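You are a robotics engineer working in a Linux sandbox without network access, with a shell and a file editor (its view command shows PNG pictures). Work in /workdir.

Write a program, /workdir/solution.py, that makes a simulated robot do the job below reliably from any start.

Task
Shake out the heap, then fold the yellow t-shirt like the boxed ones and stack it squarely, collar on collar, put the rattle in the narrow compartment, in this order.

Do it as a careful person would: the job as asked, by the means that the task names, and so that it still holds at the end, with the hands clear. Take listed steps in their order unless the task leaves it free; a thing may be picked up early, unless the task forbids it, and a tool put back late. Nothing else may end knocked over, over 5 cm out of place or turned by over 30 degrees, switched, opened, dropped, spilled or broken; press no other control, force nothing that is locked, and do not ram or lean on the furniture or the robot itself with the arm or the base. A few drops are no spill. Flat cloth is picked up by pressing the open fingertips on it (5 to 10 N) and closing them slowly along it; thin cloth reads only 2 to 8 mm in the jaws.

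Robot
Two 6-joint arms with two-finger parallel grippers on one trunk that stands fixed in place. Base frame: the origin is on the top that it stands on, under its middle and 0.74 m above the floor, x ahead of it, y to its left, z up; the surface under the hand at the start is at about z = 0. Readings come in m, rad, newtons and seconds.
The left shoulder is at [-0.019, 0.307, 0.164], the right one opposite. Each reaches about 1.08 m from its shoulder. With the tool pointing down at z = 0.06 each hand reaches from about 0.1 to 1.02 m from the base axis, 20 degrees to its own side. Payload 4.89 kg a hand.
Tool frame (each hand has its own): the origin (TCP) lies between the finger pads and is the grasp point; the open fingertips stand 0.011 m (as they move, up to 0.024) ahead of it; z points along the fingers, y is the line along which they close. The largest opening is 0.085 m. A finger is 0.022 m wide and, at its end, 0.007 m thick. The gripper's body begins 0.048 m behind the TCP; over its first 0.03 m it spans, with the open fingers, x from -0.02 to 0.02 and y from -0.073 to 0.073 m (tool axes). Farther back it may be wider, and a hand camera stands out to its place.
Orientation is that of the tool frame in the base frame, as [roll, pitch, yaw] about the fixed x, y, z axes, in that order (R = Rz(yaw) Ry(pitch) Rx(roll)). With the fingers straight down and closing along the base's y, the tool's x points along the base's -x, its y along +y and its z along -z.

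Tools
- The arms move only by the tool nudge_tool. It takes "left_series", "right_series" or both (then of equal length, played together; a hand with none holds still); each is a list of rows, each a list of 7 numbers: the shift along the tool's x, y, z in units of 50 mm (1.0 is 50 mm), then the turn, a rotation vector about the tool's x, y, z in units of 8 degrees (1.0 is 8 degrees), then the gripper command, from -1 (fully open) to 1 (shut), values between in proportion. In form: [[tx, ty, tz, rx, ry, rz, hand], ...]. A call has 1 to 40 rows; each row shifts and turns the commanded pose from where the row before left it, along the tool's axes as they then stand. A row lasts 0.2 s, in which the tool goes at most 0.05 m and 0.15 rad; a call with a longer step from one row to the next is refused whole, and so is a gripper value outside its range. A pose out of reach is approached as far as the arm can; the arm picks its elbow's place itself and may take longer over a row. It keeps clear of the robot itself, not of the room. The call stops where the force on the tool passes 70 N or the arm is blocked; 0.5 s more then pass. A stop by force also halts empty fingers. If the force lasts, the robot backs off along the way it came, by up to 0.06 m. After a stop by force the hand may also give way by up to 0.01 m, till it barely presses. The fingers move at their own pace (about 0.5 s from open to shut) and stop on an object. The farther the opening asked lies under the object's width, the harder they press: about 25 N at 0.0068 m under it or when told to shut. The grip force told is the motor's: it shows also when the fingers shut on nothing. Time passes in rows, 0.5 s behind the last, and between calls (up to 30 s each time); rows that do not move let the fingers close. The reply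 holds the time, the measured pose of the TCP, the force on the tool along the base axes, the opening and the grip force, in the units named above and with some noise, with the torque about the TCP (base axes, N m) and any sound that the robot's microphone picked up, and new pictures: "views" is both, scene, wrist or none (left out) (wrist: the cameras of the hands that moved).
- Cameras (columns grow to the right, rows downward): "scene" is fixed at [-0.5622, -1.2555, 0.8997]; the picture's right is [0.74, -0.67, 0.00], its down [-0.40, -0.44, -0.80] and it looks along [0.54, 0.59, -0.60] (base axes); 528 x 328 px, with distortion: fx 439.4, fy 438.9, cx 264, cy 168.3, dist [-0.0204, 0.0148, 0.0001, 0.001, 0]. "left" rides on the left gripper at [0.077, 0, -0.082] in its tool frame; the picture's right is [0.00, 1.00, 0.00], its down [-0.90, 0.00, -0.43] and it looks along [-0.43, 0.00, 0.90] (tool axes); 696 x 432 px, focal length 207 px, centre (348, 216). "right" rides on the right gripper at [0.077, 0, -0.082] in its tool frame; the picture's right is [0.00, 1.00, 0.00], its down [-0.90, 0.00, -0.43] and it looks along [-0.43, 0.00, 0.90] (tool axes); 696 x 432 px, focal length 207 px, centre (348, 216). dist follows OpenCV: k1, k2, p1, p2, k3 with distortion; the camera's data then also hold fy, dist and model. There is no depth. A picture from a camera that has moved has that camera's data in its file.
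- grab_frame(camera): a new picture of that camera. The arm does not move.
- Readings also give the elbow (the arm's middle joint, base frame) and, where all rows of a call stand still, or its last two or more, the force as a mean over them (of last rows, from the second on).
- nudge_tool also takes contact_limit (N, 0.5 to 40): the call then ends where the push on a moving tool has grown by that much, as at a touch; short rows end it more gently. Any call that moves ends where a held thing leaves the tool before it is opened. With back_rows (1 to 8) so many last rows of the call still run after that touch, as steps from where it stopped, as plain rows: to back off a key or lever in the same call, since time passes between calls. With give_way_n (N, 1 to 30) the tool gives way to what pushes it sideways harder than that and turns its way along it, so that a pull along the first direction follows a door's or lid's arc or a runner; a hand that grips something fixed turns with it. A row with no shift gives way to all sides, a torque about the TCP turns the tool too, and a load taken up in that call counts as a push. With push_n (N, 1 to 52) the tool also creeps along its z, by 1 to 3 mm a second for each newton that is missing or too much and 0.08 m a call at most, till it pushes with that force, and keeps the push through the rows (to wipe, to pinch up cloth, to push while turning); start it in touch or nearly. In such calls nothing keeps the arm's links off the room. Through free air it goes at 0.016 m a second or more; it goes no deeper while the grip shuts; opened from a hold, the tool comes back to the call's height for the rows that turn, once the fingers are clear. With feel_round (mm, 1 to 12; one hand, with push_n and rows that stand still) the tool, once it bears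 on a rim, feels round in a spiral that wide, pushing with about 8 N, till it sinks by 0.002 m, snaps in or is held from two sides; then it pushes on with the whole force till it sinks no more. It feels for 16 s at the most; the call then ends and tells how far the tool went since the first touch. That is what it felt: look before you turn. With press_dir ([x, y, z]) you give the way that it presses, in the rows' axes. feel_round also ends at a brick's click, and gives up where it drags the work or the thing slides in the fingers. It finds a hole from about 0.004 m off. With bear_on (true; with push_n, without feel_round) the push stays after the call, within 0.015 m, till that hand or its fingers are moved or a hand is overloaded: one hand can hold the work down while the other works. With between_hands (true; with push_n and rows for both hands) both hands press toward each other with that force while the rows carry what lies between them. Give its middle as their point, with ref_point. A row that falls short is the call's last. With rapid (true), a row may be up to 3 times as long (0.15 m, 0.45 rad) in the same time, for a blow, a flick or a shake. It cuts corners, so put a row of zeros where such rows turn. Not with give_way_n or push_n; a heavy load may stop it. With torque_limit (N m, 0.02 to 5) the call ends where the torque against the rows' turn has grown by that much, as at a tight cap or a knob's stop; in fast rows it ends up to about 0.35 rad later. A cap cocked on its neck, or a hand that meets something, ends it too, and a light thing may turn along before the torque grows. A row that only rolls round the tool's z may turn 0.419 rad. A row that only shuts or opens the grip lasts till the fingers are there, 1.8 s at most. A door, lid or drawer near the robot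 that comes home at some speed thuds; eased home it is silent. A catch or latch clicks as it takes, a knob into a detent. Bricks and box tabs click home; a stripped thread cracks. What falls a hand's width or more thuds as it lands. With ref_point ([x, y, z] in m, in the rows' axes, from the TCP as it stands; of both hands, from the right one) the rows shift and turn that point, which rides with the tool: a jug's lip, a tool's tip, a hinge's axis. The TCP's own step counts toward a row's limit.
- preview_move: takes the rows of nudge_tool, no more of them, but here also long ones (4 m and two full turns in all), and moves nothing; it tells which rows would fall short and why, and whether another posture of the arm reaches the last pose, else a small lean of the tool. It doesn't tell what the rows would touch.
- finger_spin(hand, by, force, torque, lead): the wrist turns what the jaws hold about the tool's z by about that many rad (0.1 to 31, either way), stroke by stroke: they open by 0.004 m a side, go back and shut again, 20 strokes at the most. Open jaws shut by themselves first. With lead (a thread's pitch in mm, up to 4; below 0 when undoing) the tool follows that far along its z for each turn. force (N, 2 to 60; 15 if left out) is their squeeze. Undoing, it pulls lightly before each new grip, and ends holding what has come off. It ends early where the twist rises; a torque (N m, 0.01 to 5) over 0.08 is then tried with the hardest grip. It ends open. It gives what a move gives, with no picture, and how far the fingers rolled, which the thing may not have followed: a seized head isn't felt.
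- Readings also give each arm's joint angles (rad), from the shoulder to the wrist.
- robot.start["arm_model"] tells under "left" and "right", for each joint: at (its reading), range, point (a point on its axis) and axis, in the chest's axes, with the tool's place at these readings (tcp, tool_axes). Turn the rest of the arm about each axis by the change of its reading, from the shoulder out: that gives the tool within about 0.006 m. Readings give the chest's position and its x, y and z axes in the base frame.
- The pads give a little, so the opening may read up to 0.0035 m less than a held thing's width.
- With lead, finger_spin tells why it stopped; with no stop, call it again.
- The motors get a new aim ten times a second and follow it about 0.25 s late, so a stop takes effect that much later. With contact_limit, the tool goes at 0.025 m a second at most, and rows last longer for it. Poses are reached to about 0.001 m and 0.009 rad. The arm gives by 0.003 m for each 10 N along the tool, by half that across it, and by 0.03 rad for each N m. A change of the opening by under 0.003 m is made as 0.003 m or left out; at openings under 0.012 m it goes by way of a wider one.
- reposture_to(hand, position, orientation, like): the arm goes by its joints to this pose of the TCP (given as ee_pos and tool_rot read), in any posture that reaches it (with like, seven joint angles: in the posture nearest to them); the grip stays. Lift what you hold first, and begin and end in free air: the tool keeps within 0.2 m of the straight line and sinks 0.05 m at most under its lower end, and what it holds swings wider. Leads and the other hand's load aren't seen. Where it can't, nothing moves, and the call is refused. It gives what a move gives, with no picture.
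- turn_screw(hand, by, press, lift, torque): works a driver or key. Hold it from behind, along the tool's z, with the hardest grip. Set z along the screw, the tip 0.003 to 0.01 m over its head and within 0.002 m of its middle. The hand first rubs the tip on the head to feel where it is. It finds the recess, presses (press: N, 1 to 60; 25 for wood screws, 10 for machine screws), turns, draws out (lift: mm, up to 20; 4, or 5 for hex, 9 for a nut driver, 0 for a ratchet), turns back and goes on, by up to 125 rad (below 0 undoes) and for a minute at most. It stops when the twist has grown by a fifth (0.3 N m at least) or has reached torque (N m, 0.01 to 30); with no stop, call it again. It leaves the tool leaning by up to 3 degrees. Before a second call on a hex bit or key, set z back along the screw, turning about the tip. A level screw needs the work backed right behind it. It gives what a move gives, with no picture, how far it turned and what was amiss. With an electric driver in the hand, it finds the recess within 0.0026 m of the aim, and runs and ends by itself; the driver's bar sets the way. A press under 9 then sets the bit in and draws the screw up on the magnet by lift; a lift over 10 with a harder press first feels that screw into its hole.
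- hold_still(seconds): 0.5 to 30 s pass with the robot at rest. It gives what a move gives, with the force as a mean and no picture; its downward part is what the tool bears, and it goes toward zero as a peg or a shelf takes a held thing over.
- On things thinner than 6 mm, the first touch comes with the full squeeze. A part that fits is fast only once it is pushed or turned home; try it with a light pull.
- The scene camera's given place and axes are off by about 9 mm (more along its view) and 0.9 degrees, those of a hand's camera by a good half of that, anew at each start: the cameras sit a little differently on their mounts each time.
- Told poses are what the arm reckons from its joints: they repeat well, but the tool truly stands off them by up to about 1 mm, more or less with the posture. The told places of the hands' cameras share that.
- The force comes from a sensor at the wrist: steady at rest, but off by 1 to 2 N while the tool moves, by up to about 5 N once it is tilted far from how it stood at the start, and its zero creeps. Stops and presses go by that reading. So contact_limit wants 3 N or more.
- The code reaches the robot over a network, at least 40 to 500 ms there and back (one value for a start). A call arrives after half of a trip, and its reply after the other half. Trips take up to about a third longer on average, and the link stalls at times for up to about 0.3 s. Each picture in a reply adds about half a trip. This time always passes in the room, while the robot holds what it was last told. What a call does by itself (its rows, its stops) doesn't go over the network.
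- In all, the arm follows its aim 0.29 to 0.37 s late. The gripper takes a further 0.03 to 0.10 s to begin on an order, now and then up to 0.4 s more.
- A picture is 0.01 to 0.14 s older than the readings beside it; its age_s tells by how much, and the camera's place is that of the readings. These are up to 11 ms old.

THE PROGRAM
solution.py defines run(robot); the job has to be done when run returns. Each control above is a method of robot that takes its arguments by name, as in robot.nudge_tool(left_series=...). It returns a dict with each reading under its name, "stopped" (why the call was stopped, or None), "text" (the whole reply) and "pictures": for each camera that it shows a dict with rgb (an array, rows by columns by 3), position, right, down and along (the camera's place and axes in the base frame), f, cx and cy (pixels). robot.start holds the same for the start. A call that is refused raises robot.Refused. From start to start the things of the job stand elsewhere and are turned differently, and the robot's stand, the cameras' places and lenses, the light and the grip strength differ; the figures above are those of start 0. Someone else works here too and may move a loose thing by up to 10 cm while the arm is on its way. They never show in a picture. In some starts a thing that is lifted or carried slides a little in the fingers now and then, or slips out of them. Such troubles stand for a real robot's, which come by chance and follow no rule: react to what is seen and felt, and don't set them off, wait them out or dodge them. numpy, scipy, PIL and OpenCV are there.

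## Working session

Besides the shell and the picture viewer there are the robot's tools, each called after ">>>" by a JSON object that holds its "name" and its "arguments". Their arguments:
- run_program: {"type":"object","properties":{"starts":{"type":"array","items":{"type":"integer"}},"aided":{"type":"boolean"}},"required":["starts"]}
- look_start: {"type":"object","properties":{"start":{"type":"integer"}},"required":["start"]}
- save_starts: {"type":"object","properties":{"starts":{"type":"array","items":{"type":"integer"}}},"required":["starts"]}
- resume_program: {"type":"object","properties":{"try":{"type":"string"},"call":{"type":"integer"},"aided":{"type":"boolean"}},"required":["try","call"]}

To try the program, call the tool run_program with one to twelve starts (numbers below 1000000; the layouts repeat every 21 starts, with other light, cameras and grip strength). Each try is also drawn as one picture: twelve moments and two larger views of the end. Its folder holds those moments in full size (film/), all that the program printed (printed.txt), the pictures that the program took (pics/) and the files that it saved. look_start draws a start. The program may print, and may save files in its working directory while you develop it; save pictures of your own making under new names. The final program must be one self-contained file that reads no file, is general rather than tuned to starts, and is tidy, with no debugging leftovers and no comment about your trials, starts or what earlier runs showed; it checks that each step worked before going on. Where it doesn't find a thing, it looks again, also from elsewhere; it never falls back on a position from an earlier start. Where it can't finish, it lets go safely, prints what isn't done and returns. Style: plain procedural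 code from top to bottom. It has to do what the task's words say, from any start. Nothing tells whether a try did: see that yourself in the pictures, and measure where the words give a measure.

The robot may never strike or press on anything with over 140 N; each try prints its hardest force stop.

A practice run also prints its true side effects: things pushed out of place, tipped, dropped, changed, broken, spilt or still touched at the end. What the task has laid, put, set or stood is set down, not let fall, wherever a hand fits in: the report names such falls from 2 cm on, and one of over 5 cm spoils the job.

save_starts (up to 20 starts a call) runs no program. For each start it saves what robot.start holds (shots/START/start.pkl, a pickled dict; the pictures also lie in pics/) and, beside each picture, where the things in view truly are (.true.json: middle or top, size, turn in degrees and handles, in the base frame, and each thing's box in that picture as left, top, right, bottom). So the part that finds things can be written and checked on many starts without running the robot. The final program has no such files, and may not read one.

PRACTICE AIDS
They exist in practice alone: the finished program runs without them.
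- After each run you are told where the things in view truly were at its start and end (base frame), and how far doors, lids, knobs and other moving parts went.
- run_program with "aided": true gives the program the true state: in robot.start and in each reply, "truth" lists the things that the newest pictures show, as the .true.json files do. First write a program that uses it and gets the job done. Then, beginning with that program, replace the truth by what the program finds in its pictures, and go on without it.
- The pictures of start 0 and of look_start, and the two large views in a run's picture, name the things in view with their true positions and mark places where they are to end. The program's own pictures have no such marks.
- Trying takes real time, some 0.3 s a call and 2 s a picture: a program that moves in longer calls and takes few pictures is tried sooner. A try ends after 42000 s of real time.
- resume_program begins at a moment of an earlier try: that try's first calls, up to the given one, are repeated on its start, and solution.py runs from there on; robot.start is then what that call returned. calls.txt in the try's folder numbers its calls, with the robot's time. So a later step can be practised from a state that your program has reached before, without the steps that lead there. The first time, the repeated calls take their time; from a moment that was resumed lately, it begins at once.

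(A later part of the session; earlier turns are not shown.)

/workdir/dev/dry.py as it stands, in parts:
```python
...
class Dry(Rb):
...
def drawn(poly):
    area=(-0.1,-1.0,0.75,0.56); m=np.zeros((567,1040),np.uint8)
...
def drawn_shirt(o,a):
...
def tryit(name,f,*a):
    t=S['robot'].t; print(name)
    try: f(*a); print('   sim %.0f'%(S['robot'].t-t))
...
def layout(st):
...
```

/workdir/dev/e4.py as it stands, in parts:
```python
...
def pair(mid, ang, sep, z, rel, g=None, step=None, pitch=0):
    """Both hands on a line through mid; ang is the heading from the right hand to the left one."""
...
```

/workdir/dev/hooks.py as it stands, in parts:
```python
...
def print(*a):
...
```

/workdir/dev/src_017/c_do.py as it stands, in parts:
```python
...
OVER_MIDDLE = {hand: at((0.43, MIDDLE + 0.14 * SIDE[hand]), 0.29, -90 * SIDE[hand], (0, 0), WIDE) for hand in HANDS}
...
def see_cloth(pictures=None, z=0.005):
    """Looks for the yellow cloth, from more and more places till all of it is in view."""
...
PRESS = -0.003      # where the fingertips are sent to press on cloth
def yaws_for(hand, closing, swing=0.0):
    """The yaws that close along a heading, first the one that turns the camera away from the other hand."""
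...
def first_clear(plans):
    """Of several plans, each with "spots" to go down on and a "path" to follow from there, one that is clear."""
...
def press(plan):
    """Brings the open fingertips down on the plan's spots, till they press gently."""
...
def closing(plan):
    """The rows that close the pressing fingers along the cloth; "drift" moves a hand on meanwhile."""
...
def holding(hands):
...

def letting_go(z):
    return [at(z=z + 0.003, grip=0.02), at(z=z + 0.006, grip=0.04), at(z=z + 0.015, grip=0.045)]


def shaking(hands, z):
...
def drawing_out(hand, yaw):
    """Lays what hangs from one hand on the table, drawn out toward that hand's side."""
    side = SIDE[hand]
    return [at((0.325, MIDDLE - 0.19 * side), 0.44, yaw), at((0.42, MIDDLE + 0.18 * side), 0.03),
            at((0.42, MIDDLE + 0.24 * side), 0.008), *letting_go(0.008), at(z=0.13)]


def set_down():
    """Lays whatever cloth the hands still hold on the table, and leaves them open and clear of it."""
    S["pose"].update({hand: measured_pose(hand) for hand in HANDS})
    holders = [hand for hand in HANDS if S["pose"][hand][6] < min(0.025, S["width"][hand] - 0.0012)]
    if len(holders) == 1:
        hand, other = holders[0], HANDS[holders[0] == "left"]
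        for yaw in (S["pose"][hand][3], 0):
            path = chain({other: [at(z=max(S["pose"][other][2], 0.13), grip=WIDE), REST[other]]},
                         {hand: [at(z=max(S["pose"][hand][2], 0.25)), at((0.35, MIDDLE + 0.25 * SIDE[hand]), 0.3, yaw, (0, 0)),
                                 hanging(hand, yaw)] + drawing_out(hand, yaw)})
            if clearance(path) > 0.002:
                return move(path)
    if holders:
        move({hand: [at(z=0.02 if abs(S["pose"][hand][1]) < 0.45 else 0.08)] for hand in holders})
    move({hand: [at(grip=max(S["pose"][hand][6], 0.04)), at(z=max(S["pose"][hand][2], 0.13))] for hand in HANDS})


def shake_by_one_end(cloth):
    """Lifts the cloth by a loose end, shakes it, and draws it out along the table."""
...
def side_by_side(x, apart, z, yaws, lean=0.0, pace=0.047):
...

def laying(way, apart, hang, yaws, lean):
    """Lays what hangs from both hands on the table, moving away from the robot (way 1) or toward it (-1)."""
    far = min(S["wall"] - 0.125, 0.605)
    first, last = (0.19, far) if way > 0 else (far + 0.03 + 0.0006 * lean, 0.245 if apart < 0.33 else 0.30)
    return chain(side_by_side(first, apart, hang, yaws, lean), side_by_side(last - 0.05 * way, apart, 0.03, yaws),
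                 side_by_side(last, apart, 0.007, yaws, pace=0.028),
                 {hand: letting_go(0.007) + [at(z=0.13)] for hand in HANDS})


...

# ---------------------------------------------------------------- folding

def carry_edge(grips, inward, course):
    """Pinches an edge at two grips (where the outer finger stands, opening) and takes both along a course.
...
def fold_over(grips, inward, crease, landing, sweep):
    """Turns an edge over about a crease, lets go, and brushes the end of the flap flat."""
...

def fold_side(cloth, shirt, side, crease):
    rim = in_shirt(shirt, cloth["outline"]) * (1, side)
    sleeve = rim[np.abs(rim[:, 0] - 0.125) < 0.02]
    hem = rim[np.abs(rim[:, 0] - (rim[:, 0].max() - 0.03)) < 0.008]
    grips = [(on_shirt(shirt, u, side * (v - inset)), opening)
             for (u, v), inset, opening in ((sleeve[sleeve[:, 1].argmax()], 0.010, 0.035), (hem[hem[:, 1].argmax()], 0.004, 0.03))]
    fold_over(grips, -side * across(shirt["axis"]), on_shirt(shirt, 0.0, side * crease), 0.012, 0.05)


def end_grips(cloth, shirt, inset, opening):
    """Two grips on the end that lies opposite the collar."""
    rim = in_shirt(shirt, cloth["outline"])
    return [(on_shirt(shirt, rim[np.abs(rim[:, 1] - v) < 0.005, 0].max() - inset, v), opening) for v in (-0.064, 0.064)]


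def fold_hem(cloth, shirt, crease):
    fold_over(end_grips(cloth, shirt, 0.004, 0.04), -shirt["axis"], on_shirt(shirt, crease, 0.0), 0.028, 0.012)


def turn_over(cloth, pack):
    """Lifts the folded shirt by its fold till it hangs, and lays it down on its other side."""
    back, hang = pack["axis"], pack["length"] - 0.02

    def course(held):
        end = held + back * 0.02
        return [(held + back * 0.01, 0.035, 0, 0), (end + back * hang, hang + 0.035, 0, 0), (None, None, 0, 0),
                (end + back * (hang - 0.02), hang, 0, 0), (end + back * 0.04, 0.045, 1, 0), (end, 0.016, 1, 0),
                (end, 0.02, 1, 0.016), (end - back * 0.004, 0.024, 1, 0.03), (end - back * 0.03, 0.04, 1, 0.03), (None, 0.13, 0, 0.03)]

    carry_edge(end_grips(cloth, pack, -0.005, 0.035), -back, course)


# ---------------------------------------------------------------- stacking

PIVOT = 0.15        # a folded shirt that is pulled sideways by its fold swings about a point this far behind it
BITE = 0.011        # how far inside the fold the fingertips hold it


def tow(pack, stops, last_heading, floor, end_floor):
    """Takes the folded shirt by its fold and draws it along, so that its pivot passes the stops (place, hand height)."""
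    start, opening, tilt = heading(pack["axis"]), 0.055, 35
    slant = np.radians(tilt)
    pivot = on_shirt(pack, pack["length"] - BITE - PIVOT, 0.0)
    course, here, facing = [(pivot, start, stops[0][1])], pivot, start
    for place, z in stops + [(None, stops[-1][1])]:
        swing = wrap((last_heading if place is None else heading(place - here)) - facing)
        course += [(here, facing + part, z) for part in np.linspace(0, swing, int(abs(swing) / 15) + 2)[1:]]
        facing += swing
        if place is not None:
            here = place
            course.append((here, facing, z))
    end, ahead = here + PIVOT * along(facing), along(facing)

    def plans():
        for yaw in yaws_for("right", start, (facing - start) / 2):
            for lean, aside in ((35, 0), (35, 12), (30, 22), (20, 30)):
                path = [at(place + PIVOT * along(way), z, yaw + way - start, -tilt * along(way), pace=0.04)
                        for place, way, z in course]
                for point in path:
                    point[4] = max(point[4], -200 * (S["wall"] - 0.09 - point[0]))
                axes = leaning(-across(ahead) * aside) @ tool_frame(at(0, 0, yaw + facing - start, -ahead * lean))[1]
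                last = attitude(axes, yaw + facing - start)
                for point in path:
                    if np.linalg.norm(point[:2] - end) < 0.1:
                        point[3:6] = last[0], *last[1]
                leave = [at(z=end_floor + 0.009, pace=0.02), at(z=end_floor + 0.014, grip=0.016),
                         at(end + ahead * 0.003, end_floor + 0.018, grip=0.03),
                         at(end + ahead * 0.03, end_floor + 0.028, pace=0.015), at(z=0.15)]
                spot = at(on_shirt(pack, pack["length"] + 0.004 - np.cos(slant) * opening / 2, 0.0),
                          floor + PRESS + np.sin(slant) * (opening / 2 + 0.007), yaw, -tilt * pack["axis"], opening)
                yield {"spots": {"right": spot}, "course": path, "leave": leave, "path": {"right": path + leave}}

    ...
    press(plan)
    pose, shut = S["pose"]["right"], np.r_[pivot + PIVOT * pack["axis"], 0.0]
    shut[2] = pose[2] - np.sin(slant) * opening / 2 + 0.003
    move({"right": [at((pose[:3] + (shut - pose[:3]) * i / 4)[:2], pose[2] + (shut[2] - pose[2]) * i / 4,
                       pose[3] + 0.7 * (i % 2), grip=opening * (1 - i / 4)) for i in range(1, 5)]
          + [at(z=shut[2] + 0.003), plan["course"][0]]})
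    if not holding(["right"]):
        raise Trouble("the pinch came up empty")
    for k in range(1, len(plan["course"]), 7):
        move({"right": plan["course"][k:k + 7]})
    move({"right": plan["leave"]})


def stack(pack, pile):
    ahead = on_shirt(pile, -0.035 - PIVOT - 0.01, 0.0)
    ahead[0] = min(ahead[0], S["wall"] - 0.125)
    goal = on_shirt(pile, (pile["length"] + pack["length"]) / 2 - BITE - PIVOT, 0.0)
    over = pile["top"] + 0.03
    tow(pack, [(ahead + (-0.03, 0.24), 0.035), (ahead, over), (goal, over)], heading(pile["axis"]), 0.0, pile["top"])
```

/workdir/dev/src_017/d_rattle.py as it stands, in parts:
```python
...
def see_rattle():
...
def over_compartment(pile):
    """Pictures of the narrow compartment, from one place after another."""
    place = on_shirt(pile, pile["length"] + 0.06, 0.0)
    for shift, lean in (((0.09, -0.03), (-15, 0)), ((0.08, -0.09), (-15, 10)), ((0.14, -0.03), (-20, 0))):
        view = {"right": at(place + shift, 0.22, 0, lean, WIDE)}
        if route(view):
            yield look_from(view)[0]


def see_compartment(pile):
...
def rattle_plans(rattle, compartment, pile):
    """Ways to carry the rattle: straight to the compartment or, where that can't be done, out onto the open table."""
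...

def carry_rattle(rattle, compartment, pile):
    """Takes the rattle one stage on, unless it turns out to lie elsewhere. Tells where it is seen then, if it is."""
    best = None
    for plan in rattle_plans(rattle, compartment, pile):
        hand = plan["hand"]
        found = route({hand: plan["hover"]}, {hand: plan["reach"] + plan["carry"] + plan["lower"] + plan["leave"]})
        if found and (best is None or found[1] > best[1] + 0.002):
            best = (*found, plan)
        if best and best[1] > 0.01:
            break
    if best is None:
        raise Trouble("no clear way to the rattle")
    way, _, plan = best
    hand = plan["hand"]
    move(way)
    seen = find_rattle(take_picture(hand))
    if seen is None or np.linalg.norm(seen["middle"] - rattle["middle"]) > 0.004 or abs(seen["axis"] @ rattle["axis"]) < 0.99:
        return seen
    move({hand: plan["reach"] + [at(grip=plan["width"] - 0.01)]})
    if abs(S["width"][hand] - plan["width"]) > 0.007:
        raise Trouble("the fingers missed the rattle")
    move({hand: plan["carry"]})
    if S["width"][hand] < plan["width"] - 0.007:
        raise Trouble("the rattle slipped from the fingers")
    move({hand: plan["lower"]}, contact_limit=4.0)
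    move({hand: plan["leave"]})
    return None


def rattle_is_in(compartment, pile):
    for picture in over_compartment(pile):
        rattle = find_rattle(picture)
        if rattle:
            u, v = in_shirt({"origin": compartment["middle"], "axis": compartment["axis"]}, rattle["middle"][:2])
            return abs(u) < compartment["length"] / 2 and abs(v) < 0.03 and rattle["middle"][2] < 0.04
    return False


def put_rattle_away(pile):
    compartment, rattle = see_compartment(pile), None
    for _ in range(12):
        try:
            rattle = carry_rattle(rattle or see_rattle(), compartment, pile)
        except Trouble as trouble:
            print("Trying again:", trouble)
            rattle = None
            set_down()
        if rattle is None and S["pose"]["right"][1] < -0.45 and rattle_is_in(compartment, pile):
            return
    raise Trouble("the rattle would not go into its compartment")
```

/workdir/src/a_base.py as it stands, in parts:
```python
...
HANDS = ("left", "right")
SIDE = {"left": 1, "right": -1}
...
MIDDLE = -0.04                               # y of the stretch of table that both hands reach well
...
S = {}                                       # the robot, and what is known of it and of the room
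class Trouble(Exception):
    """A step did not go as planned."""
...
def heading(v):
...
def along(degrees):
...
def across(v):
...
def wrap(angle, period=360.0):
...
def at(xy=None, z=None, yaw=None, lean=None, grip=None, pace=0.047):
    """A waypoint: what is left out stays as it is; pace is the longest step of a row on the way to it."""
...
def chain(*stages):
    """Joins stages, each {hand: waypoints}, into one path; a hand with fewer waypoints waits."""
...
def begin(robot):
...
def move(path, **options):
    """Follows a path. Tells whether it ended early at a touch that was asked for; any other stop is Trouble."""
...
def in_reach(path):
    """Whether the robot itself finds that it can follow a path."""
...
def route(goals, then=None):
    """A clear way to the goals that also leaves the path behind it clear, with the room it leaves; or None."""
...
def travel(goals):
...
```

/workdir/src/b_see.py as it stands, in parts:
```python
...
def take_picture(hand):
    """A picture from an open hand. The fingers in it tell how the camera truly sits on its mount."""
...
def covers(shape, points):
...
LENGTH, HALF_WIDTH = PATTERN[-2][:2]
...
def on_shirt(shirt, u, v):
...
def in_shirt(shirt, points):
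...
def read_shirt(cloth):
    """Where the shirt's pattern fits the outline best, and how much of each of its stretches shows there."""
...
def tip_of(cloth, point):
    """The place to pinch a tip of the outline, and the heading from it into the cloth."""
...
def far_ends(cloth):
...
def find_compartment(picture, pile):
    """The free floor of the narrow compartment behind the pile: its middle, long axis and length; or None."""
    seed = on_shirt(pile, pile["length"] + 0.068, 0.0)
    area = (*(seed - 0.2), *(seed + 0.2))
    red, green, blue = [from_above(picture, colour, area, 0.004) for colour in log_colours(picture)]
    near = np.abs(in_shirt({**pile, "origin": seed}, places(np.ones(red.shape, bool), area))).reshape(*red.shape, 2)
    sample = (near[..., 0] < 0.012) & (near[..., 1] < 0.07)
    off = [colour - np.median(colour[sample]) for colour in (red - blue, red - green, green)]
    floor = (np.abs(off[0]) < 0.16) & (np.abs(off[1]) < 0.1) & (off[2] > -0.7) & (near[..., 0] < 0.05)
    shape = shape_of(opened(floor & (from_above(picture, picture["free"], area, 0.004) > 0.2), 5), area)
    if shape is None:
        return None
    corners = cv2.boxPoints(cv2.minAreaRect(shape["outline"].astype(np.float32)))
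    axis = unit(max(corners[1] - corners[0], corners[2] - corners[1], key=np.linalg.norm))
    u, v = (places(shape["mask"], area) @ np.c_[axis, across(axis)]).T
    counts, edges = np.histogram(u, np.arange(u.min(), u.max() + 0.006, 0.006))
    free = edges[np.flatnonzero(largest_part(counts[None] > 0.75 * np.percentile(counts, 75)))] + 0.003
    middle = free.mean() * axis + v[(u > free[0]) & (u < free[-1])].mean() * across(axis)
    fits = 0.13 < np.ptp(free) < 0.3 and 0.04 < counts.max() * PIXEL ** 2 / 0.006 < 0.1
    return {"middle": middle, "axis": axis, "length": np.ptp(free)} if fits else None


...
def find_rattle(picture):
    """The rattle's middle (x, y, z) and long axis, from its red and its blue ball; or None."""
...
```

```bash
cd /workdir; python - <<'E'
def sub(f, a, b):
    s=open(f).read(); assert s.count(a)==1,(f,a,s.count(a))
    open(f,'w').write(s.replace(a,b))
def between(f, start, end, new):
    s=open(f).read(); i=s.index(start); j=s.index(end,i) if end else len(s)
    open(f,'w').write(s[:i]+new+s[j:])
A,B,C,Dd='src/a_base.py','src/b_see.py','src/c_do.py','src/d_rattle.py'
sub(B,'pile["length"] + 0.068','pile["length"] + 0.062')
sub(Dd,'pile["length"] + 0.06,','pile["length"] + 0.054,')
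sub(C,'''    holders = [hand for hand in HANDS if S["pose"][hand][6] < min(0.025, S["width"][hand] - 0.0012)]
''','''    holders = [hand for hand in HANDS if S["squeeze"][hand] > 3 and holding([hand])]
''')
sub(C,'''def letting_go(z):
    return [at(z=z + 0.003, grip=0.02), at(z=z + 0.006, grip=0.04), at(z=z + 0.015, grip=0.045)]
''','''def letting_go(place, z, sweep=(0.0, 0.0)):
    """Opens the fingers over a place; a sweep brushes the edge that they held flat."""
    return [at(place + np.multiply(sweep, part), z + rise, grip=opening)
            for part, rise, opening in ((0, 0.003, 0.02), (0.5, 0.005, 0.03), (1, 0.006, 0.035))] + [at(z=z + 0.02), at(z=0.13)]
''')
sub(C,'''    side = SIDE[hand]
    return [at((0.325, MIDDLE - 0.19 * side), 0.44, yaw), at((0.42, MIDDLE + 0.18 * side), 0.03),
            at((0.42, MIDDLE + 0.24 * side), 0.008), *letting_go(0.008), at(z=0.13)]
''','''    side = SIDE[hand]
    end = np.array([0.42, MIDDLE + 0.24 * side])
    return [at((0.325, MIDDLE - 0.19 * side), 0.44, yaw), at(end - (0, 0.06 * side), 0.03), at(end, 0.008), *letting_go(end, 0.008)]
''')
between(C,'def laying(','# ---------------------------------------------------------------- folding','''def laying(way, apart, hang, yaws, lean, twist, sweep):
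    """Lays what hangs from both hands on the table, moving away from the robot (way 1) or toward it (-1)."""
    far = min(S["wall"] - 0.125, 0.605)
    first, last = (0.19, far) if way > 0 else (far + 0.03 + 0.0006 * lean, 0.245 if apart < 0.33 else 0.30)
    level = {hand: yaws[hand] - way * SIDE[hand] * twist for hand in HANDS}
    down = side_by_side(last, apart, 0.007, level, pace=0.028)
    return chain(side_by_side(first, apart, hang, yaws, lean), side_by_side(last - 0.05 * way, apart, 0.03, yaws), down,
                 {hand: letting_go(down[hand][0][:2], 0.007, (way * sweep, 0)) for hand in HANDS})


def shake_by_two(grips, hang, way_for, longest=None, twist=0.0, sweep=0.0):
    """Lifts the cloth by two grips (place, closing heading, opening), shakes it and lays it down.

    With longest, the hands first part by up to that much, till they feel the cloth taut between them.
    A twist turns the cloth outside the hands toward the side that will lie on top.
    """
    def plans():
        for left, right in sorted((grips, grips[::-1]), key=lambda pair: pair[1][0][1] - pair[0][0][1]):
            grip, line = {"left": left, "right": right}, left[0] - right[0]
            swing, middle = wrap(90 - heading(line)), (left[0] + right[0]) / 2
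            if abs(swing) > 115:
                continue
            way = way_for(swing)
            apart = min(np.linalg.norm(line) + 0.003, 0.50)
            options = {hand: yaws_for(hand, grip[hand][1], swing) for hand in HANDS}
            for pick in ((0, 0), (0, 1), (1, 0)):
                yaw = {hand: options[hand][k] for hand, k in zip(HANDS, pick)}
                held = {hand: yaw[hand] + swing + way * SIDE[hand] * twist for hand in HANDS}
                halfway = {hand: [at(z=0.025), at((middle + (0.31, MIDDLE)) / 2 + SIDE[hand] * apart / 2 * along(90 - swing / 2),
                                                  0.6 * hang, held[hand] - swing / 2)] for hand in HANDS}
                lift = chain(halfway, side_by_side(0.31, apart, hang + 0.01, held))
                for lean in (-22, -32) if way > 0 else (0, 25, 40, 52):
                    yield {"spots": {hand: at(grip[hand][0], PRESS, yaw[hand], (0, 0), grip[hand][2]) for hand in HANDS},
                           "lift": lift, "held": held, "way_to_lay": way, "lean": lean, "apart": apart,
                           "path": chain(lift, shaking(HANDS, hang + 0.01),
                                         laying(way, max(apart, (longest or 0) - 0.06), hang, held, lean, twist, sweep))}

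    plan = first_clear(plans())
    apart = plan["apart"]
    press(plan)
    move(chain(closing(plan), plan["lift"]))
    if longest and holding(HANDS):
        move(side_by_side(0.31, longest, hang + 0.01, plan["held"], pace=0.004), contact_limit=3.0)
        apart = np.linalg.norm(S["pose"]["left"][:2] - S["pose"]["right"][:2]) - 0.016
    if holding(HANDS):
        move(chain(side_by_side(0.31, apart, hang + 0.01, plan["held"]), shaking(HANDS, hang + 0.01)), rapid=True)
    if not holding(HANDS):
        raise Trouble("a hand lost the cloth")
    move(laying(plan["way_to_lay"], apart, hang, plan["held"], plan["lean"], twist, sweep))


def shake_by_far_ends(cloth):
    grips = [(place, inward + 90, 0.045) for place, inward in (tip_of(cloth, end) for end in far_ends(cloth))]
    shake_by_two(grips, 0.31, lambda swing: -1, longest=0.54)


TWIST, HOLD = 25, 0.135


def shake_by_edge(cloth, shirt, edge):
    """Shakes the shirt by its shoulders or its hem and leaves it on its front, which faces the way the hands go."""
    inward, top, twist = (1, 0.045, TWIST) if edge == "shoulders" else (-1, LENGTH, 0)
    rim, grips = in_shirt(shirt, cloth["outline"]), []
    for v in (-HOLD, HOLD):
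        beside = rim[(np.abs(rim[:, 1] - v) < 0.004) & (np.abs(rim[:, 0] - top) < 0.03), 0]
        u = inward * min(inward * beside, default=inward * top) + inward * 0.0205
        grips.append((on_shirt(shirt, u, v), heading(shirt["axis"]), 0.035))
    face = inward * (1 if shirt["front_up"] else -1)
    shake_by_two(grips, 0.39, lambda swing: face * np.sign(along(heading(shirt["axis"]) + swing)[0]),
                 twist=twist, sweep=0.025 * shirt["front_up"])


def shoulders_show(cloth, shirt):
    return min(shirt["shows"]["collar"] + shirt["shows"]["shoulder"]) > 0.45 and shirt["score"] > 0.75 and cloth["size"] > 0.07


def hem_shows(shirt):
    return min(shirt["shows"]["hem"]) > 0.7 and min(shirt["shows"]["side"]) > 0.5 and shirt["astray"] < 0.002


def lies_flat(cloth, shirt):
    body = on_shirt(shirt, *np.meshgrid(np.linspace(0.06, LENGTH - 0.025, 20), np.linspace(-0.13, 0.13, 15)))
    return shoulders_show(cloth, shirt) and covers(cloth, body).mean() > 0.985 and shirt["astray"] < 0.001


def next_hold(cloth, shirt, holds):
    """What to shake the shirt by next; a hold that has not helped twice in a row gives way to a fresh beginning."""
    if shoulders_show(cloth, shirt) and (holds[-2:] != ["shoulders"] * 2 or lies_flat(cloth, shirt)):
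        return "shoulders"
    if hem_shows(shirt) and holds[-2:] != ["hem"] * 2:
        return "hem"
    return "far ends" if holds[-1:] == ["one end"] else "one end"


def shake_out(cloth):
    """Shakes the shirt till it lies flat on its front. Tells its outline and place then."""
    holds = []
    for _ in range(SHAKES):
        shirt = read_shirt(cloth)
        if holds and lies_flat(cloth, shirt) and not shirt["front_up"]:
            return cloth, shirt
        holds.append(next_hold(cloth, shirt, holds))
        try:
            if holds[-1] == "one end":
                shake_by_one_end(cloth)
            elif holds[-1] == "far ends":
                shake_by_far_ends(cloth)
            else:
                shake_by_edge(cloth, shirt, holds[-1])
        except Trouble as trouble:
            print("Trying again:", trouble)
            if set_down():
                holds.append("one end")
            elif holds[-1] == "one end":
                holds.pop()
        cloth = see_cloth()
    raise Trouble("the shirt would not lie flat")


SHAKES = 16


''')
sub(C,'''    """Lays whatever cloth the hands still hold on the table, and leaves them open and clear of it."""''',
'''    """Lays down what the hands still hold and leaves them open and clear. Tells whether it was drawn out by one hand."""''')
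sub(C,'''                return move(path)
''','''                move(path)
                return True
''')
sub(C,'''    move({hand: [at(grip=max(S["pose"][hand][6], 0.04)), at(z=max(S["pose"][hand][2], 0.13))] for hand in HANDS})
''','''    move({hand: [at(grip=max(S["pose"][hand][6], 0.04)), at(z=max(S["pose"][hand][2], 0.13))] for hand in HANDS})
    return False
''')
between(C,'def fold_side(','# ---------------------------------------------------------------- stacking','''def fold_side(cloth, shirt, side, crease):
    rim, grips = in_shirt(shirt, cloth["outline"]) * (1, side), []
    for stretch in (np.abs(rim[:, 0] - 0.125) < 0.02, np.abs(rim[:, 0] - (rim[:, 0].max() - 0.03)) < 0.008):
        u, v = rim[stretch][rim[stretch, 1].argmax()]
        inset, opening = (0.008, 0.032) if v > 0.18 else (0.003, 0.028)
        grips.append((on_shirt(shirt, u, side * (v - inset)), opening))
    fold_over(grips, -side * across(shirt["axis"]), on_shirt(shirt, 0.0, side * crease), 0.012, SIDE_SWEEP)


SIDE_SWEEP = 0.05


def end_grips(cloth, shirt, inset, opening, end=1):
    """Two grips on the end that lies opposite the collar."""
    rim = in_shirt(shirt, cloth["outline"])
    return [(on_shirt(shirt, end * ((end * rim[np.abs(rim[:, 1] - v) < 0.005, 0]).max() - inset), v), opening) for v in (-0.064, 0.064)]


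def fold_hem(cloth, shirt, crease):
    fold_over(end_grips(cloth, shirt, 0.004, 0.035), -shirt["axis"], on_shirt(shirt, crease, 0.0), 0.028, 0.04)


def fold_collar(cloth, shirt, crease):
    fold_over(end_grips(cloth, shirt, 0.005, 0.038, -1), shirt["axis"], on_shirt(shirt, crease, 0.0), 0.016, 0.04)


def turn_over(cloth, pack):
    """Lifts the folded shirt by its fold till it hangs, and lays it down on its other side."""
    back, hang = pack["axis"], pack["length"] - 0.02

    def course(held):
        stand = held + back * (0.02 + hang)
        end = stand - back * (hang + abs(stand[0] - np.clip(stand[0], 0.22, S["wall"] - 0.11)))
        return [(held + back * 0.01, 0.035, 0, 0), (end + back * hang, hang + 0.035, 0, 0), (None, None, 0, 0),
                (end + back * (hang - 0.02), hang, 0, 0), (end + back * 0.04, 0.045, 1, 0), (end, 0.016, 1, 0),
                (end, 0.02, 1, 0.016), (end - back * 0.004, 0.024, 1, 0.03), (end - back * 0.03, 0.04, 1, 0.03), (None, 0.13, 0, 0.03)]

    carry_edge(end_grips(cloth, pack, -0.005, 0.035), -back, course)


''')
sub(C,'PIVOT = 0.15 ','PIVOT = 0.135')
sub(C,'''                leave = [at(z=end_floor + 0.009, pace=0.02), at(z=end_floor + 0.014, grip=0.016),
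                         at(end + ahead * 0.003, end_floor + 0.018, grip=0.03),
                         at(end + ahead * 0.03, end_floor + 0.028, pace=0.015), at(z=0.15)]
''','''                path[-1][:2] -= ahead * SLOPE
                rest = end - ahead * EASE
                leave = [at(end, end_floor + 0.016, pace=0.02), at(rest, end_floor + 0.009), at(z=end_floor + 0.014, grip=0.016),
                         at(rest + ahead * 0.003, end_floor + 0.018, grip=0.03),
                         at(rest + ahead * 0.03, end_floor + 0.028, pace=0.015), at(z=0.15)]
''')
sub(C,'''    for k in range(1, len(plan["course"]), 7):
        move({"right": plan["course"][k:k + 7]})
    move({"right": plan["leave"]})
''','''    move({"right": plan["course"][1:] + plan["leave"]})
''')
sub(C,'''        course += [(here, facing + part, z) for part in np.linspace(0, swing, int(abs(swing) / 15) + 2)[1:]]
''','''        if abs(swing) > 0.5:
            course += [(here, facing + part, z) for part in np.linspace(0, swing, int(abs(swing) / 15) + 2)[1:]]
''')
between(C,'def stack(',None,'''SLOPE, EASE, OVER = 0.025, 0.008, 0.065


def stack(pack, pile):
    ahead = on_shirt(pile, -0.04 - PIVOT, 0.0)
    ahead = on_shirt(pile, -0.04 - PIVOT + max(0, ahead[0] - S["wall"] + 0.125), 0.0)
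    goal = on_shirt(pile, (pile["length"] + pack["length"]) / 2 - BITE - PIVOT + EASE / 2, 0.0)
    over = pile["top"] + OVER
    tow(pack, [(ahead + (-0.02, 0.26), 0.035), (ahead, over), (goal, over)], heading(pile["axis"]), 0.0, pile["top"])
''')
between(Dd,'def carry_rattle(','def rattle_is_in','''def carry_rattle(rattle, compartment, pile):
    """Takes the rattle one stage on. Tells where it is seen instead, if not where expected, and whether it has arrived."""
    best = None
    for plan in rattle_plans(rattle, compartment, pile):
        hand = plan["hand"]
        found = route({hand: plan["hover"]}, {hand: plan["reach"] + plan["carry"] + plan["lower"] + plan["leave"]})
        if found and (best is None or found[1] > best[1] + 0.002) and in_reach(chain(found[0], {hand: plan["reach"] + plan["carry"][:2]})):
            best = (*found, plan)
        if best and best[1] > 0.008:
            break
    if best is None:
        raise Trouble("no clear way to the rattle")
    way, _, plan = best
    hand = plan["hand"]
    move(way)
    seen = find_rattle(take_picture(hand))
    if seen is None or np.linalg.norm(seen["middle"] - rattle["middle"]) > 0.006 or abs(seen["axis"] @ rattle["axis"]) < 0.99:
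        return seen, False
    move({hand: plan["reach"] + [at(grip=plan["width"] - 0.01)]})
    if abs(S["width"][hand] - plan["width"]) > 0.007:
        raise Trouble("the fingers missed the rattle")
    move({hand: plan["carry"]})
    if S["width"][hand] < plan["width"] - 0.007:
        raise Trouble("the rattle slipped from the fingers")
    move({hand: plan["lower"]}, contact_limit=4.0)
    move({hand: plan["leave"]})
    return None, plan["stays"]


''')
between(Dd,'def put_rattle_away(',None,'''def put_rattle_away(pile):
    compartment, rattle = see_compartment(pile), None
    for _ in range(12):
        try:
            rattle, arrived = carry_rattle(rattle or see_rattle(), compartment, pile)
        except Trouble as trouble:
            print("Trying again:", trouble)
            rattle, arrived = None, S["pose"]["right"][1] < -0.55
            set_down()
        if arrived and rattle_is_in(compartment, pile):
            return
    raise Trouble("the rattle would not go into its compartment")
''')
E
cat > /tmp/t5.py <<'E'
exec(open('/workdir/dev/dry.py').read())
for wall,st in ((0.742,0),(0.69,1),(0.69,7),(0.742,5)):
  p,_=layout(st)
  for nm,o,a in (('A',(min(wall-0.125,0.605)+0.065,-0.04),180),('B',(0.19,-0.04),0)):
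    print('=====',wall,st,nm,p['c'],p['a'])
    begin(Dry(st)); S['wall']=wall; travel({})
    c,sh=drawn_shirt(o,a)
    for fu in (False,True):
        for e in ('shoulders','hem'):
            sh['front_up']=fu; tryit(e+str(fu),shake_by_edge,c,sh,e); travel(OVER_MIDDLE)
    tryit('side',fold_side,c,sh,1,0.0925); travel(OVER_MIDDLE); tryit('side',fold_side,c,sh,-1,0.0925); travel(OVER_MIDDLE)
    R=lambda sh,u0,u1:drawn(on_shirt(sh,np.array([u0,u1,u1,u0]),np.array([-.092,-.092,.092,.092])))
    tryit('hem',fold_hem,R(sh,0,0.43),sh,0.228); travel(OVER_MIDDLE)
    tryit('collar',fold_collar,R(sh,0.01,0.43),sh,0.22); travel(OVER_MIDDLE)
    pack={**sh,'length':0.226,'width':0.185}
    tryit('flip',turn_over,R(sh,0,0.226),pack); e=(S['pose']['left']+S['pose']['right'])[:2]/2+0.03*sh['axis']; print('   fold at',e); travel(OVER_MIDDLE)
    pk={'origin':e+sh['axis']*0.215,'axis':-sh['axis'],'length':0.226,'width':0.185}
    tryit('stack',stack,pk,p)
E
python /tmp/t5.py 2>&1 | cut -c1-200
```

```text
===== 0.742 0 A [ 0.218 -0.776] 0.0
shouldersFalse
   room 0.030 cpu 0.0 {'left': array([  0.606,   0.095,  -0.003, -90.   ,   0.   ,   0.   ]), 'right': array([ 0.606, -0.175, -0.003, 90.   ,  0.   ,  0.   ])} -22 1.0 
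   sim 17
hemFalse
   room 0.019 cpu 0.4 {'left': array([  0.259,   0.095,  -0.003, -90.   ,   0.   ,   0.   ]), 'right': array([ 0.259, -0.175, -0.003, 90.   ,  0.   ,  0.   ])} 40 -1.0 
   sim 16
shouldersTrue
   room 0.009 cpu 0.7 {'left': array([  0.606,   0.095,  -0.003, -90.   ,   0.   ,   0.   ]), 'right': array([ 0.606, -0.175, -0.003, 90.   ,  0.   ,  0.   ])} 40 -1.0 
   sim 17
hemTrue
   room 0.019 cpu 0.0 {'left': array([  0.259,   0.095,  -0.003, -90.   ,   0.   ,   0.   ]), 'right': array([ 0.259, -0.175, -0.003, 90.   ,  0.   ,  0.   ])} -22 1.0 
   sim 15
side
   room 0.035 cpu 0.0 {'left': array([ 0.263, -0.178, -0.003,  0.   ,  0.   , -0.   ]), 'right': array([ 0.548, -0.261, -0.003,  0.   , -0.   ,  0.   ])}   
   sim 12
side
   room 0.035 cpu 0.0 {'left': array([ 0.55 ,  0.179, -0.003,  0.   , -0.   ,  0.   ]), 'right': array([ 0.274,  0.097, -0.003,  0.   ,  0.   , -0.   ])}   
   sim 12
hem
   room 0.008 cpu 0.7 {'left': array([  0.26 ,   0.024,  -0.003, -90.   ,  -0.   ,  -7.92 ]), 'right': array([ 0.26 , -0.104, -0.003, 90.   ,  0.   ,  7.92 ])}   
   sim 14
collar
   room 0.035 cpu 0.0 {'left': array([  0.636,   0.024,  -0.003, -90.   ,  -0.   ,  -7.92 ]), 'right': array([ 0.636, -0.104, -0.003, 90.   ,  0.   ,  7.92 ])}   
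   sim 11
flip
   room 0.016 cpu 0.0 {'left': array([  0.455,   0.024,  -0.003, -90.   ,  -0.   ,  -7.92 ]), 'right': array([ 0.455, -0.104, -0.003, 90.   ,  0.   ,  7.92 ])}   
   sim 11
   fold at [ 0.452 -0.04 ]
stack
   room 0.035 cpu 0.1 {'right': array([  0.445,  -0.04 ,   0.017,  90.   , -35.   ,   0.   ])}   
   sim 23
===== 0.742 0 B [ 0.218 -0.776] 0.0
shouldersFalse
   room 0.018 cpu 0.4 {'left': array([  0.252,   0.095,  -0.003, -90.   ,   0.   ,   0.   ]), 'right': array([ 0.253, -0.175, -0.003, 90.   ,  0.   ,  0.   ])} 40 -1.0 
   sim 18
hemFalse
   room 0.030 cpu 0.0 {'left': array([  0.6  ,   0.095,  -0.003, -90.   ,   0.   ,   0.   ]), 'right': array([ 0.6  , -0.175, -0.003, 90.   ,  0.   ,  0.   ])} -22 1.0 
   sim 16
shouldersTrue
   room 0.018 cpu 0.0 {'left': array([  0.252,   0.095,  -0.003, -90.   ,   0.   ,   0.   ]), 'right': array([ 0.253, -0.175, -0.003, 90.   ,  0.   ,  0.   ])} -22 1.0 
   sim 16
hemTrue
   room 0.009 cpu 0.6 {'left': array([  0.6  ,   0.095,  -0.003, -90.   ,   0.   ,   0.   ]), 'right': array([ 0.6  , -0.175, -0.003, 90.   ,  0.   ,  0.   ])} 40 -1.0 
   sim 17
side
   room 0.035 cpu 0.0 {'left': array([ 0.308,  0.179, -0.003,  0.   ,  0.   ,  0.   ]), 'right': array([ 0.599,  0.097, -0.003, -0.   , -0.   , -0.   ])}   
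   sim 12
side
   room 0.035 cpu 0.0 {'left': array([ 0.585, -0.178, -0.003,  0.   , -0.   , -0.   ]), 'right': array([ 0.308, -0.261, -0.003,  0.   ,  0.   ,  0.   ])}   
   sim 12
hem
   room 0.034 cpu 0.0 {'left': array([  0.599,   0.024,  -0.003, -90.   ,   0.   ,  -7.92 ]), 'right': array([ 0.599, -0.104, -0.003, 90.   , -0.   ,  7.92 ])}   
   sim 11
collar
   room 0.035 cpu 0.6 {'left': array([  0.223,   0.024,  -0.003, -90.   ,   0.   ,  -7.92 ]), 'right': array([ 0.223, -0.104, -0.003, 90.   , -0.   ,  7.92 ])}   
   sim 11
flip
   room 0.035 cpu 0.0 {'left': array([  0.404,   0.024,  -0.003, -90.   ,   0.   ,  -7.92 ]), 'right': array([ 0.404, -0.104, -0.003, 90.   , -0.   ,  7.92 ])}   
   sim 11
   fold at [ 0.407 -0.04 ]
stack
   room 0.035 cpu 0.6 {'right': array([  0.414,  -0.04 ,   0.017, -90.   ,  35.   ,   0.   ])}   
   sim 26
===== 0.69 1 A [ 0.177 -0.707] -10.0
shouldersFalse
   room 0.027 cpu 0.1 {'left': array([  0.567,   0.095,  -0.003, -90.   ,   0.   ,   0.   ]), 'right': array([ 0.566, -0.175, -0.003, 90.   ,  0.   ,  0.   ])} -22 1.0 
   sim 17
hemFalse
   room 0.009 cpu 0.5 {'left': array([  0.218,   0.095,  -0.003, -90.   ,   0.   ,   0.   ]), 'right': array([ 0.218, -0.175, -0.003, 90.   ,  0.   ,  0.   ])} 40 -1.0 
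   sim 16
shouldersTrue
   room 0.009 cpu 0.6 {'left': array([  0.567,   0.095,  -0.003, -90.   ,   0.   ,   0.   ]), 'right': array([ 0.566, -0.175, -0.003, 90.   ,  0.   ,  0.   ])} 40 -1.0 
   sim 18
hemTrue
   room 0.009 cpu 0.2 {'left': array([  0.218,   0.095,  -0.003, -90.   ,   0.   ,   0.   ]), 'right': array([ 0.218, -0.175, -0.003, 90.   ,  0.   ,  0.   ])} -22 1.0 
   sim 15
side
   room 0.013 cpu 0.0 {'left': array([ 0.223, -0.178, -0.003,  0.   ,  0.   , -0.   ]), 'right': array([ 0.508, -0.261, -0.003,  0.   , -0.   ,  0.   ])}   
   sim 12
side
   room 0.035 cpu 0.0 {'left': array([ 0.508,  0.179, -0.003,  0.   , -0.   ,  0.   ]), 'right': array([ 0.233,  0.097, -0.003,  0.   ,  0.   , -0.   ])}   
   sim 12
hem
   room 0.012 cpu 1.3 {'left': array([  0.219,   0.024,  -0.003, -90.   ,  -0.   ,  -7.92 ]), 'right': array([ 0.219, -0.104, -0.003, 90.   ,  0.   ,  7.92 ])}   
   sim 11
collar
   room 0.024 cpu 0.0 {'left': array([  0.595,   0.024,  -0.003, -90.   ,  -0.   ,  -7.92 ]), 'right': array([ 0.595, -0.104, -0.003, 90.   ,  0.   ,  7.92 ])}   
   sim 11
flip
   room 0.003 cpu 2.5 {'left': array([  0.414,   0.024,  -0.003, -90.   ,  -0.   ,  -7.92 ]), 'right': array([ 0.414, -0.104, -0.003, 90.   ,  0.   ,  7.92 ])}   
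   sim 11
   fold at [ 0.426 -0.04 ]
stack
   room 0.027 cpu 0.4 {'right': array([  0.418,  -0.04 ,   0.017,  90.   , -35.   ,   0.   ])}   
   sim 23
===== 0.69 1 B [ 0.177 -0.707] -10.0
shouldersFalse
   room 0.014 cpu 0.4 {'left': array([  0.252,   0.095,  -0.003, -90.   ,   0.   ,   0.   ]), 'right': array([ 0.253, -0.175, -0.003, 90.   ,  0.   ,  0.   ])} 40 -1.0 
   sim 18
hemFalse
   room 0.019 cpu 0.1 {'left': array([  0.6  ,   0.095,  -0.003, -90.   ,   0.   ,   0.   ]), 'right': array([ 0.6  , -0.175, -0.003, 90.   ,  0.   ,  0.   ])} -22 1.0 
   sim 16
shouldersTrue
   room 0.018 cpu 0.1 {'left': array([  0.252,   0.095,  -0.003, -90.   ,   0.   ,   0.   ]), 'right': array([ 0.253, -0.175, -0.003, 90.   ,  0.   ,  0.   ])} -22 1.0 
   sim 16
hemTrue
   room 0.009 cpu 0.5 {'left': array([  0.6  ,   0.095,  -0.003, -90.   ,   0.   ,   0.   ]), 'right': array([ 0.6  , -0.175, -0.003, 90.   ,  0.   ,  0.   ])} 40 -1.0 
   sim 17
side
   room 0.035 cpu 0.0 {'left': array([ 0.308,  0.179, -0.003,  0.   ,  0.   ,  0.   ]), 'right': array([ 0.599,  0.097, -0.003, -0.   , -0.   , -0.   ])}   
   sim 12
side
   room 0.035 cpu 0.0 {'left': array([ 0.585, -0.178, -0.003,  0.   , -0.   , -0.   ]), 'right': array([ 0.308, -0.261, -0.003,  0.   ,  0.   ,  0.   ])}   
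   sim 12
hem
   room 0.020 cpu 0.0 {'left': array([  0.599,   0.024,  -0.003, -90.   ,   0.   ,  -7.92 ]), 'right': array([ 0.599, -0.104, -0.003, 90.   , -0.   ,  7.92 ])}   
   sim 11
collar
   TROUBLE no clear way to take hold of the cloth
flip
   room 0.035 cpu 0.0 {'left': array([  0.404,   0.024,  -0.003, -90.   ,   0.   ,  -7.92 ]), 'right': array([ 0.404, -0.104, -0.003, 90.   , -0.   ,  7.92 ])}   
   sim 11
   fold at [ 0.374 -0.04 ]
stack
   room 0.027 cpu 0.8 {'right': array([  0.382,  -0.04 ,   0.017, -90.   ,  35.   ,   0.   ])}   
   sim 26
===== 0.69 7 A [ 0.158 -0.675] 13.0
shouldersFalse
   room 0.027 cpu 0.0 {'left': array([  0.567,   0.095,  -0.003, -90.   ,   0.   ,   0.   ]), 'right': array([ 0.566, -0.175, -0.003, 90.   ,  0.   ,  0.   ])} -22 1.0 
   sim 17
hemFalse
   room 0.009 cpu 0.5 {'left': array([  0.218,   0.095,  -0.003, -90.   ,   0.   ,   0.   ]), 'right': array([ 0.218, -0.175, -0.003, 90.   ,  0.   ,  0.   ])} 40 -1.0 
   sim 16
shouldersTrue
   room 0.009 cpu 0.6 {'left': array([  0.567,   0.095,  -0.003, -90.   ,   0.   ,   0.   ]), 'right': array([ 0.566, -0.175, -0.003, 90.   ,  0.   ,  0.   ])} 40 -1.0 
   sim 18
hemTrue
   room 0.009 cpu 0.2 {'left': array([  0.218,   0.095,  -0.003, -90.   ,   0.   ,   0.   ]), 'right': array([ 0.218, -0.175, -0.003, 90.   ,  0.   ,  0.   ])} -22 1.0 
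   sim 15
side
   room 0.013 cpu 0.0 {'left': array([ 0.223, -0.178, -0.003,  0.   ,  0.   , -0.   ]), 'right': array([ 0.508, -0.261, -0.003,  0.   , -0.   ,  0.   ])}   
   sim 12
side
   room 0.035 cpu 0.0 {'left': array([ 0.508,  0.179, -0.003,  0.   , -0.   ,  0.   ]), 'right': array([ 0.233,  0.097, -0.003,  0.   ,  0.   , -0.   ])}   
   sim 12
hem
   room 0.012 cpu 1.3 {'left': array([  0.219,   0.024,  -0.003, -90.   ,  -0.   ,  -7.92 ]), 'right': array([ 0.219, -0.104, -0.003, 90.   ,  0.   ,  7.92 ])}   
   sim 11
collar
   room 0.024 cpu 0.0 {'left': array([  0.595,   0.024,  -0.003, -90.   ,  -0.   ,  -7.92 ]), 'right': array([ 0.595, -0.104, -0.003, 90.   ,  0.   ,  7.92 ])}   
   sim 11
flip
   room 0.003 cpu 2.5 {'left': array([  0.414,   0.024,  -0.003, -90.   ,  -0.   ,  -7.92 ]), 'right': array([ 0.414, -0.104, -0.003, 90.   ,  0.   ,  7.92 ])}   
   sim 12
   fold at [ 0.426 -0.04 ]
stack
   room 0.020 cpu 0.3 {'right': array([  0.418,  -0.04 ,   0.017,  90.   , -35.   ,   0.   ])}   
   sim 22
===== 0.69 7 B [ 0.158 -0.675] 13.0
shouldersFalse
   room 0.014 cpu 0.4 {'left': array([  0.252,   0.095,  -0.003, -90.   ,   0.   ,   0.   ]), 'right': array([ 0.253, -0.175, -0.003, 90.   ,  0.   ,  0.   ])} 40 -1.0 
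   sim 18
hemFalse
   room 0.019 cpu 0.0 {'left': array([  0.6  ,   0.095,  -0.003, -90.   ,   0.   ,   0.   ]), 'right': array([ 0.6  , -0.175, -0.003, 90.   ,  0.   ,  0.   ])} -22 1.0 
   sim 16
shouldersTrue
   room 0.018 cpu 0.0 {'left': array([  0.252,   0.095,  -0.003, -90.   ,   0.   ,   0.   ]), 'right': array([ 0.253, -0.175, -0.003, 90.   ,  0.   ,  0.   ])} -22 1.0 
   sim 16
hemTrue
   room 0.009 cpu 0.5 {'left': array([  0.6  ,   0.095,  -0.003, -90.   ,   0.   ,   0.   ]), 'right': array([ 0.6  , -0.175, -0.003, 90.   ,  0.   ,  0.   ])} 40 -1.0 
   sim 17
side
   room 0.035 cpu 0.0 {'left': array([ 0.308,  0.179, -0.003,  0.   ,  0.   ,  0.   ]), 'right': array([ 0.599,  0.097, -0.003, -0.   , -0.   , -0.   ])}   
   sim 12
side
   room 0.035 cpu 0.0 {'left': array([ 0.585, -0.178, -0.003,  0.   , -0.   , -0.   ]), 'right': array([ 0.308, -0.261, -0.003,  0.   ,  0.   ,  0.   ])}   
   sim 12
hem
   room 0.020 cpu 0.0 {'left': array([  0.599,   0.024,  -0.003, -90.   ,   0.   ,  -7.92 ]), 'right': array([ 0.599, -0.104, -0.003, 90.   , -0.   ,  7.92 ])}   
   sim 11
collar
   TROUBLE no clear way to take hold of the cloth
flip
   room 0.035 cpu 0.0 {'left': array([  0.404,   0.024,  -0.003, -90.   ,   0.   ,  -7.92 ]), 'right': array([ 0.404, -0.104, -0.003, 90.   , -0.   ,  7.92 ])}   
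   sim 11
   fold at [ 0.374 -0.04 ]
stack
   room 0.020 cpu 0.8 {'right': array([  0.382,  -0.04 ,   0.017, -90.   ,  35.   ,   0.   ])}   
   sim 25
===== 0.742 5 A [ 0.25  -0.672] 4.0
shouldersFalse
   room 0.029 cpu 0.1 {'left': array([  0.606,   0.095,  -0.003, -90.   ,   0.   ,   0.   ]), 'right': array([ 0.606, -0.175, -0.003, 90.   ,  0.   ,  0.   ])} -22 1.0 
   sim 17
hemFalse
   room 0.019 cpu 0.4 {'left': array([  0.259,   0.095,  -0.003, -90.   ,   0.   ,   0.   ]), 'right': array([ 0.259, -0.175, -0.003, 90.   ,  0.   ,  0.   ])} 40 -1.0 
   sim 16
shouldersTrue
   room 0.009 cpu 0.6 {'left': array([  0.606,   0.095,  -0.003, -90.   ,   0.   ,   0.   ]), 'right': array([ 0.606, -0.175, -0.003, 90.   ,  0.   ,  0.   ])} 40 -1.0 
   sim 21
hemTrue
   room 0.019 cpu 0.0 {'left': array([  0.259,   0.095,  -0.003, -90.   ,   0.   ,   0.   ]), 'right': array([ 0.259, -0.175, -0.003, 90.   ,  0.   ,  0.   ])} -22 1.0 
   sim 15
side
   room 0.035 cpu 0.0 {'left': array([ 0.263, -0.178, -0.003,  0.   ,  0.   , -0.   ]), 'right': array([ 0.548, -0.261, -0.003,  0.   , -0.   ,  0.   ])}   
   sim 12
side
   room 0.035 cpu 0.0 {'left': array([ 0.55 ,  0.179, -0.003,  0.   , -0.   ,  0.   ]), 'right': array([ 0.274,  0.097, -0.003,  0.   ,  0.   , -0.   ])}   
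   sim 12
hem
   room 0.008 cpu 0.7 {'left': array([  0.26 ,   0.024,  -0.003, -90.   ,  -0.   ,  -7.92 ]), 'right': array([ 0.26 , -0.104, -0.003, 90.   ,  0.   ,  7.92 ])}   
   sim 14
collar
   room 0.035 cpu 0.0 {'left': array([  0.636,   0.024,  -0.003, -90.   ,  -0.   ,  -7.92 ]), 'right': array([ 0.636, -0.104, -0.003, 90.   ,  0.   ,  7.92 ])}   
   sim 11
flip
   room 0.016 cpu 0.0 {'left': array([  0.455,   0.024,  -0.003, -90.   ,  -0.   ,  -7.92 ]), 'right': array([ 0.455, -0.104, -0.003, 90.   ,  0.   ,  7.92 ])}   
   sim 11
   fold at [ 0.452 -0.04 ]
stack
   room 0.031 cpu 0.3 {'right': array([  0.445,  -0.04 ,   0.017,  90.   , -35.   ,   0.   ])}   
   sim 21
===== 0.742 5 B [ 0.25  -0.672] 4.0
shouldersFalse
   room 0.018 cpu 0.4 {'left': array([  0.252,   0.095,  -0.003, -90.   ,   0.   ,   0.   ]), 'right': array([ 0.253, -0.175, -0.003, 90.   ,  0.   ,  0.   ])} 40 -1.0 
   sim 18
hemFalse
   room 0.029 cpu 0.0 {'left': array([  0.6  ,   0.095,  -0.003, -90.   ,   0.   ,   0.   ]), 'right': array([ 0.6  , -0.175, -0.003, 90.   ,  0.   ,  0.   ])} -22 1.0 
   sim 16
shouldersTrue
   room 0.018 cpu 0.0 {'left': array([  0.252,   0.095,  -0.003, -90.   ,   0.   ,   0.   ]), 'right': array([ 0.253, -0.175, -0.003, 90.   ,  0.   ,  0.   ])} -22 1.0 
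   sim 16
hemTrue
   room 0.009 cpu 0.6 {'left': array([  0.6  ,   0.095,  -0.003, -90.   ,   0.   ,   0.   ]), 'right': array([ 0.6  , -0.175, -0.003, 90.   ,  0.   ,  0.   ])} 40 -1.0 
   sim 17
side
   room 0.035 cpu 0.0 {'left': array([ 0.308,  0.179, -0.003,  0.   ,  0.   ,  0.   ]), 'right': array([ 0.599,  0.097, -0.003, -0.   , -0.   , -0.   ])}   
   sim 12
side
   room 0.035 cpu 0.0 {'left': array([ 0.585, -0.178, -0.003,  0.   , -0.   , -0.   ]), 'right': array([ 0.308, -0.261, -0.003,  0.   ,  0.   ,  0.   ])}   
   sim 12
hem
   room 0.034 cpu 0.0 {'left': array([  0.599,   0.024,  -0.003, -90.   ,   0.   ,  -7.92 ]), 'right': array([ 0.599, -0.104, -0.003, 90.   , -0.   ,  7.92 ])}   
   sim 11
collar
   room 0.035 cpu 0.6 {'left': array([  0.223,   0.024,  -0.003, -90.   ,   0.   ,  -7.92 ]), 'right': array([ 0.223, -0.104, -0.003, 90.   , -0.   ,  7.92 ])}   
   sim 11
flip
   room 0.035 cpu 0.0 {'left': array([  0.404,   0.024,  -0.003, -90.   ,   0.   ,  -7.92 ]), 'right': array([ 0.404, -0.104, -0.003, 90.   , -0.   ,  7.92 ])}   
   sim 11
   fold at [ 0.407 -0.04 ]
stack
   room 0.031 cpu 0.9 {'right': array([  0.414,  -0.04 ,   0.017, -90.   ,  35.   ,   0.   ])}   
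   sim 24
```

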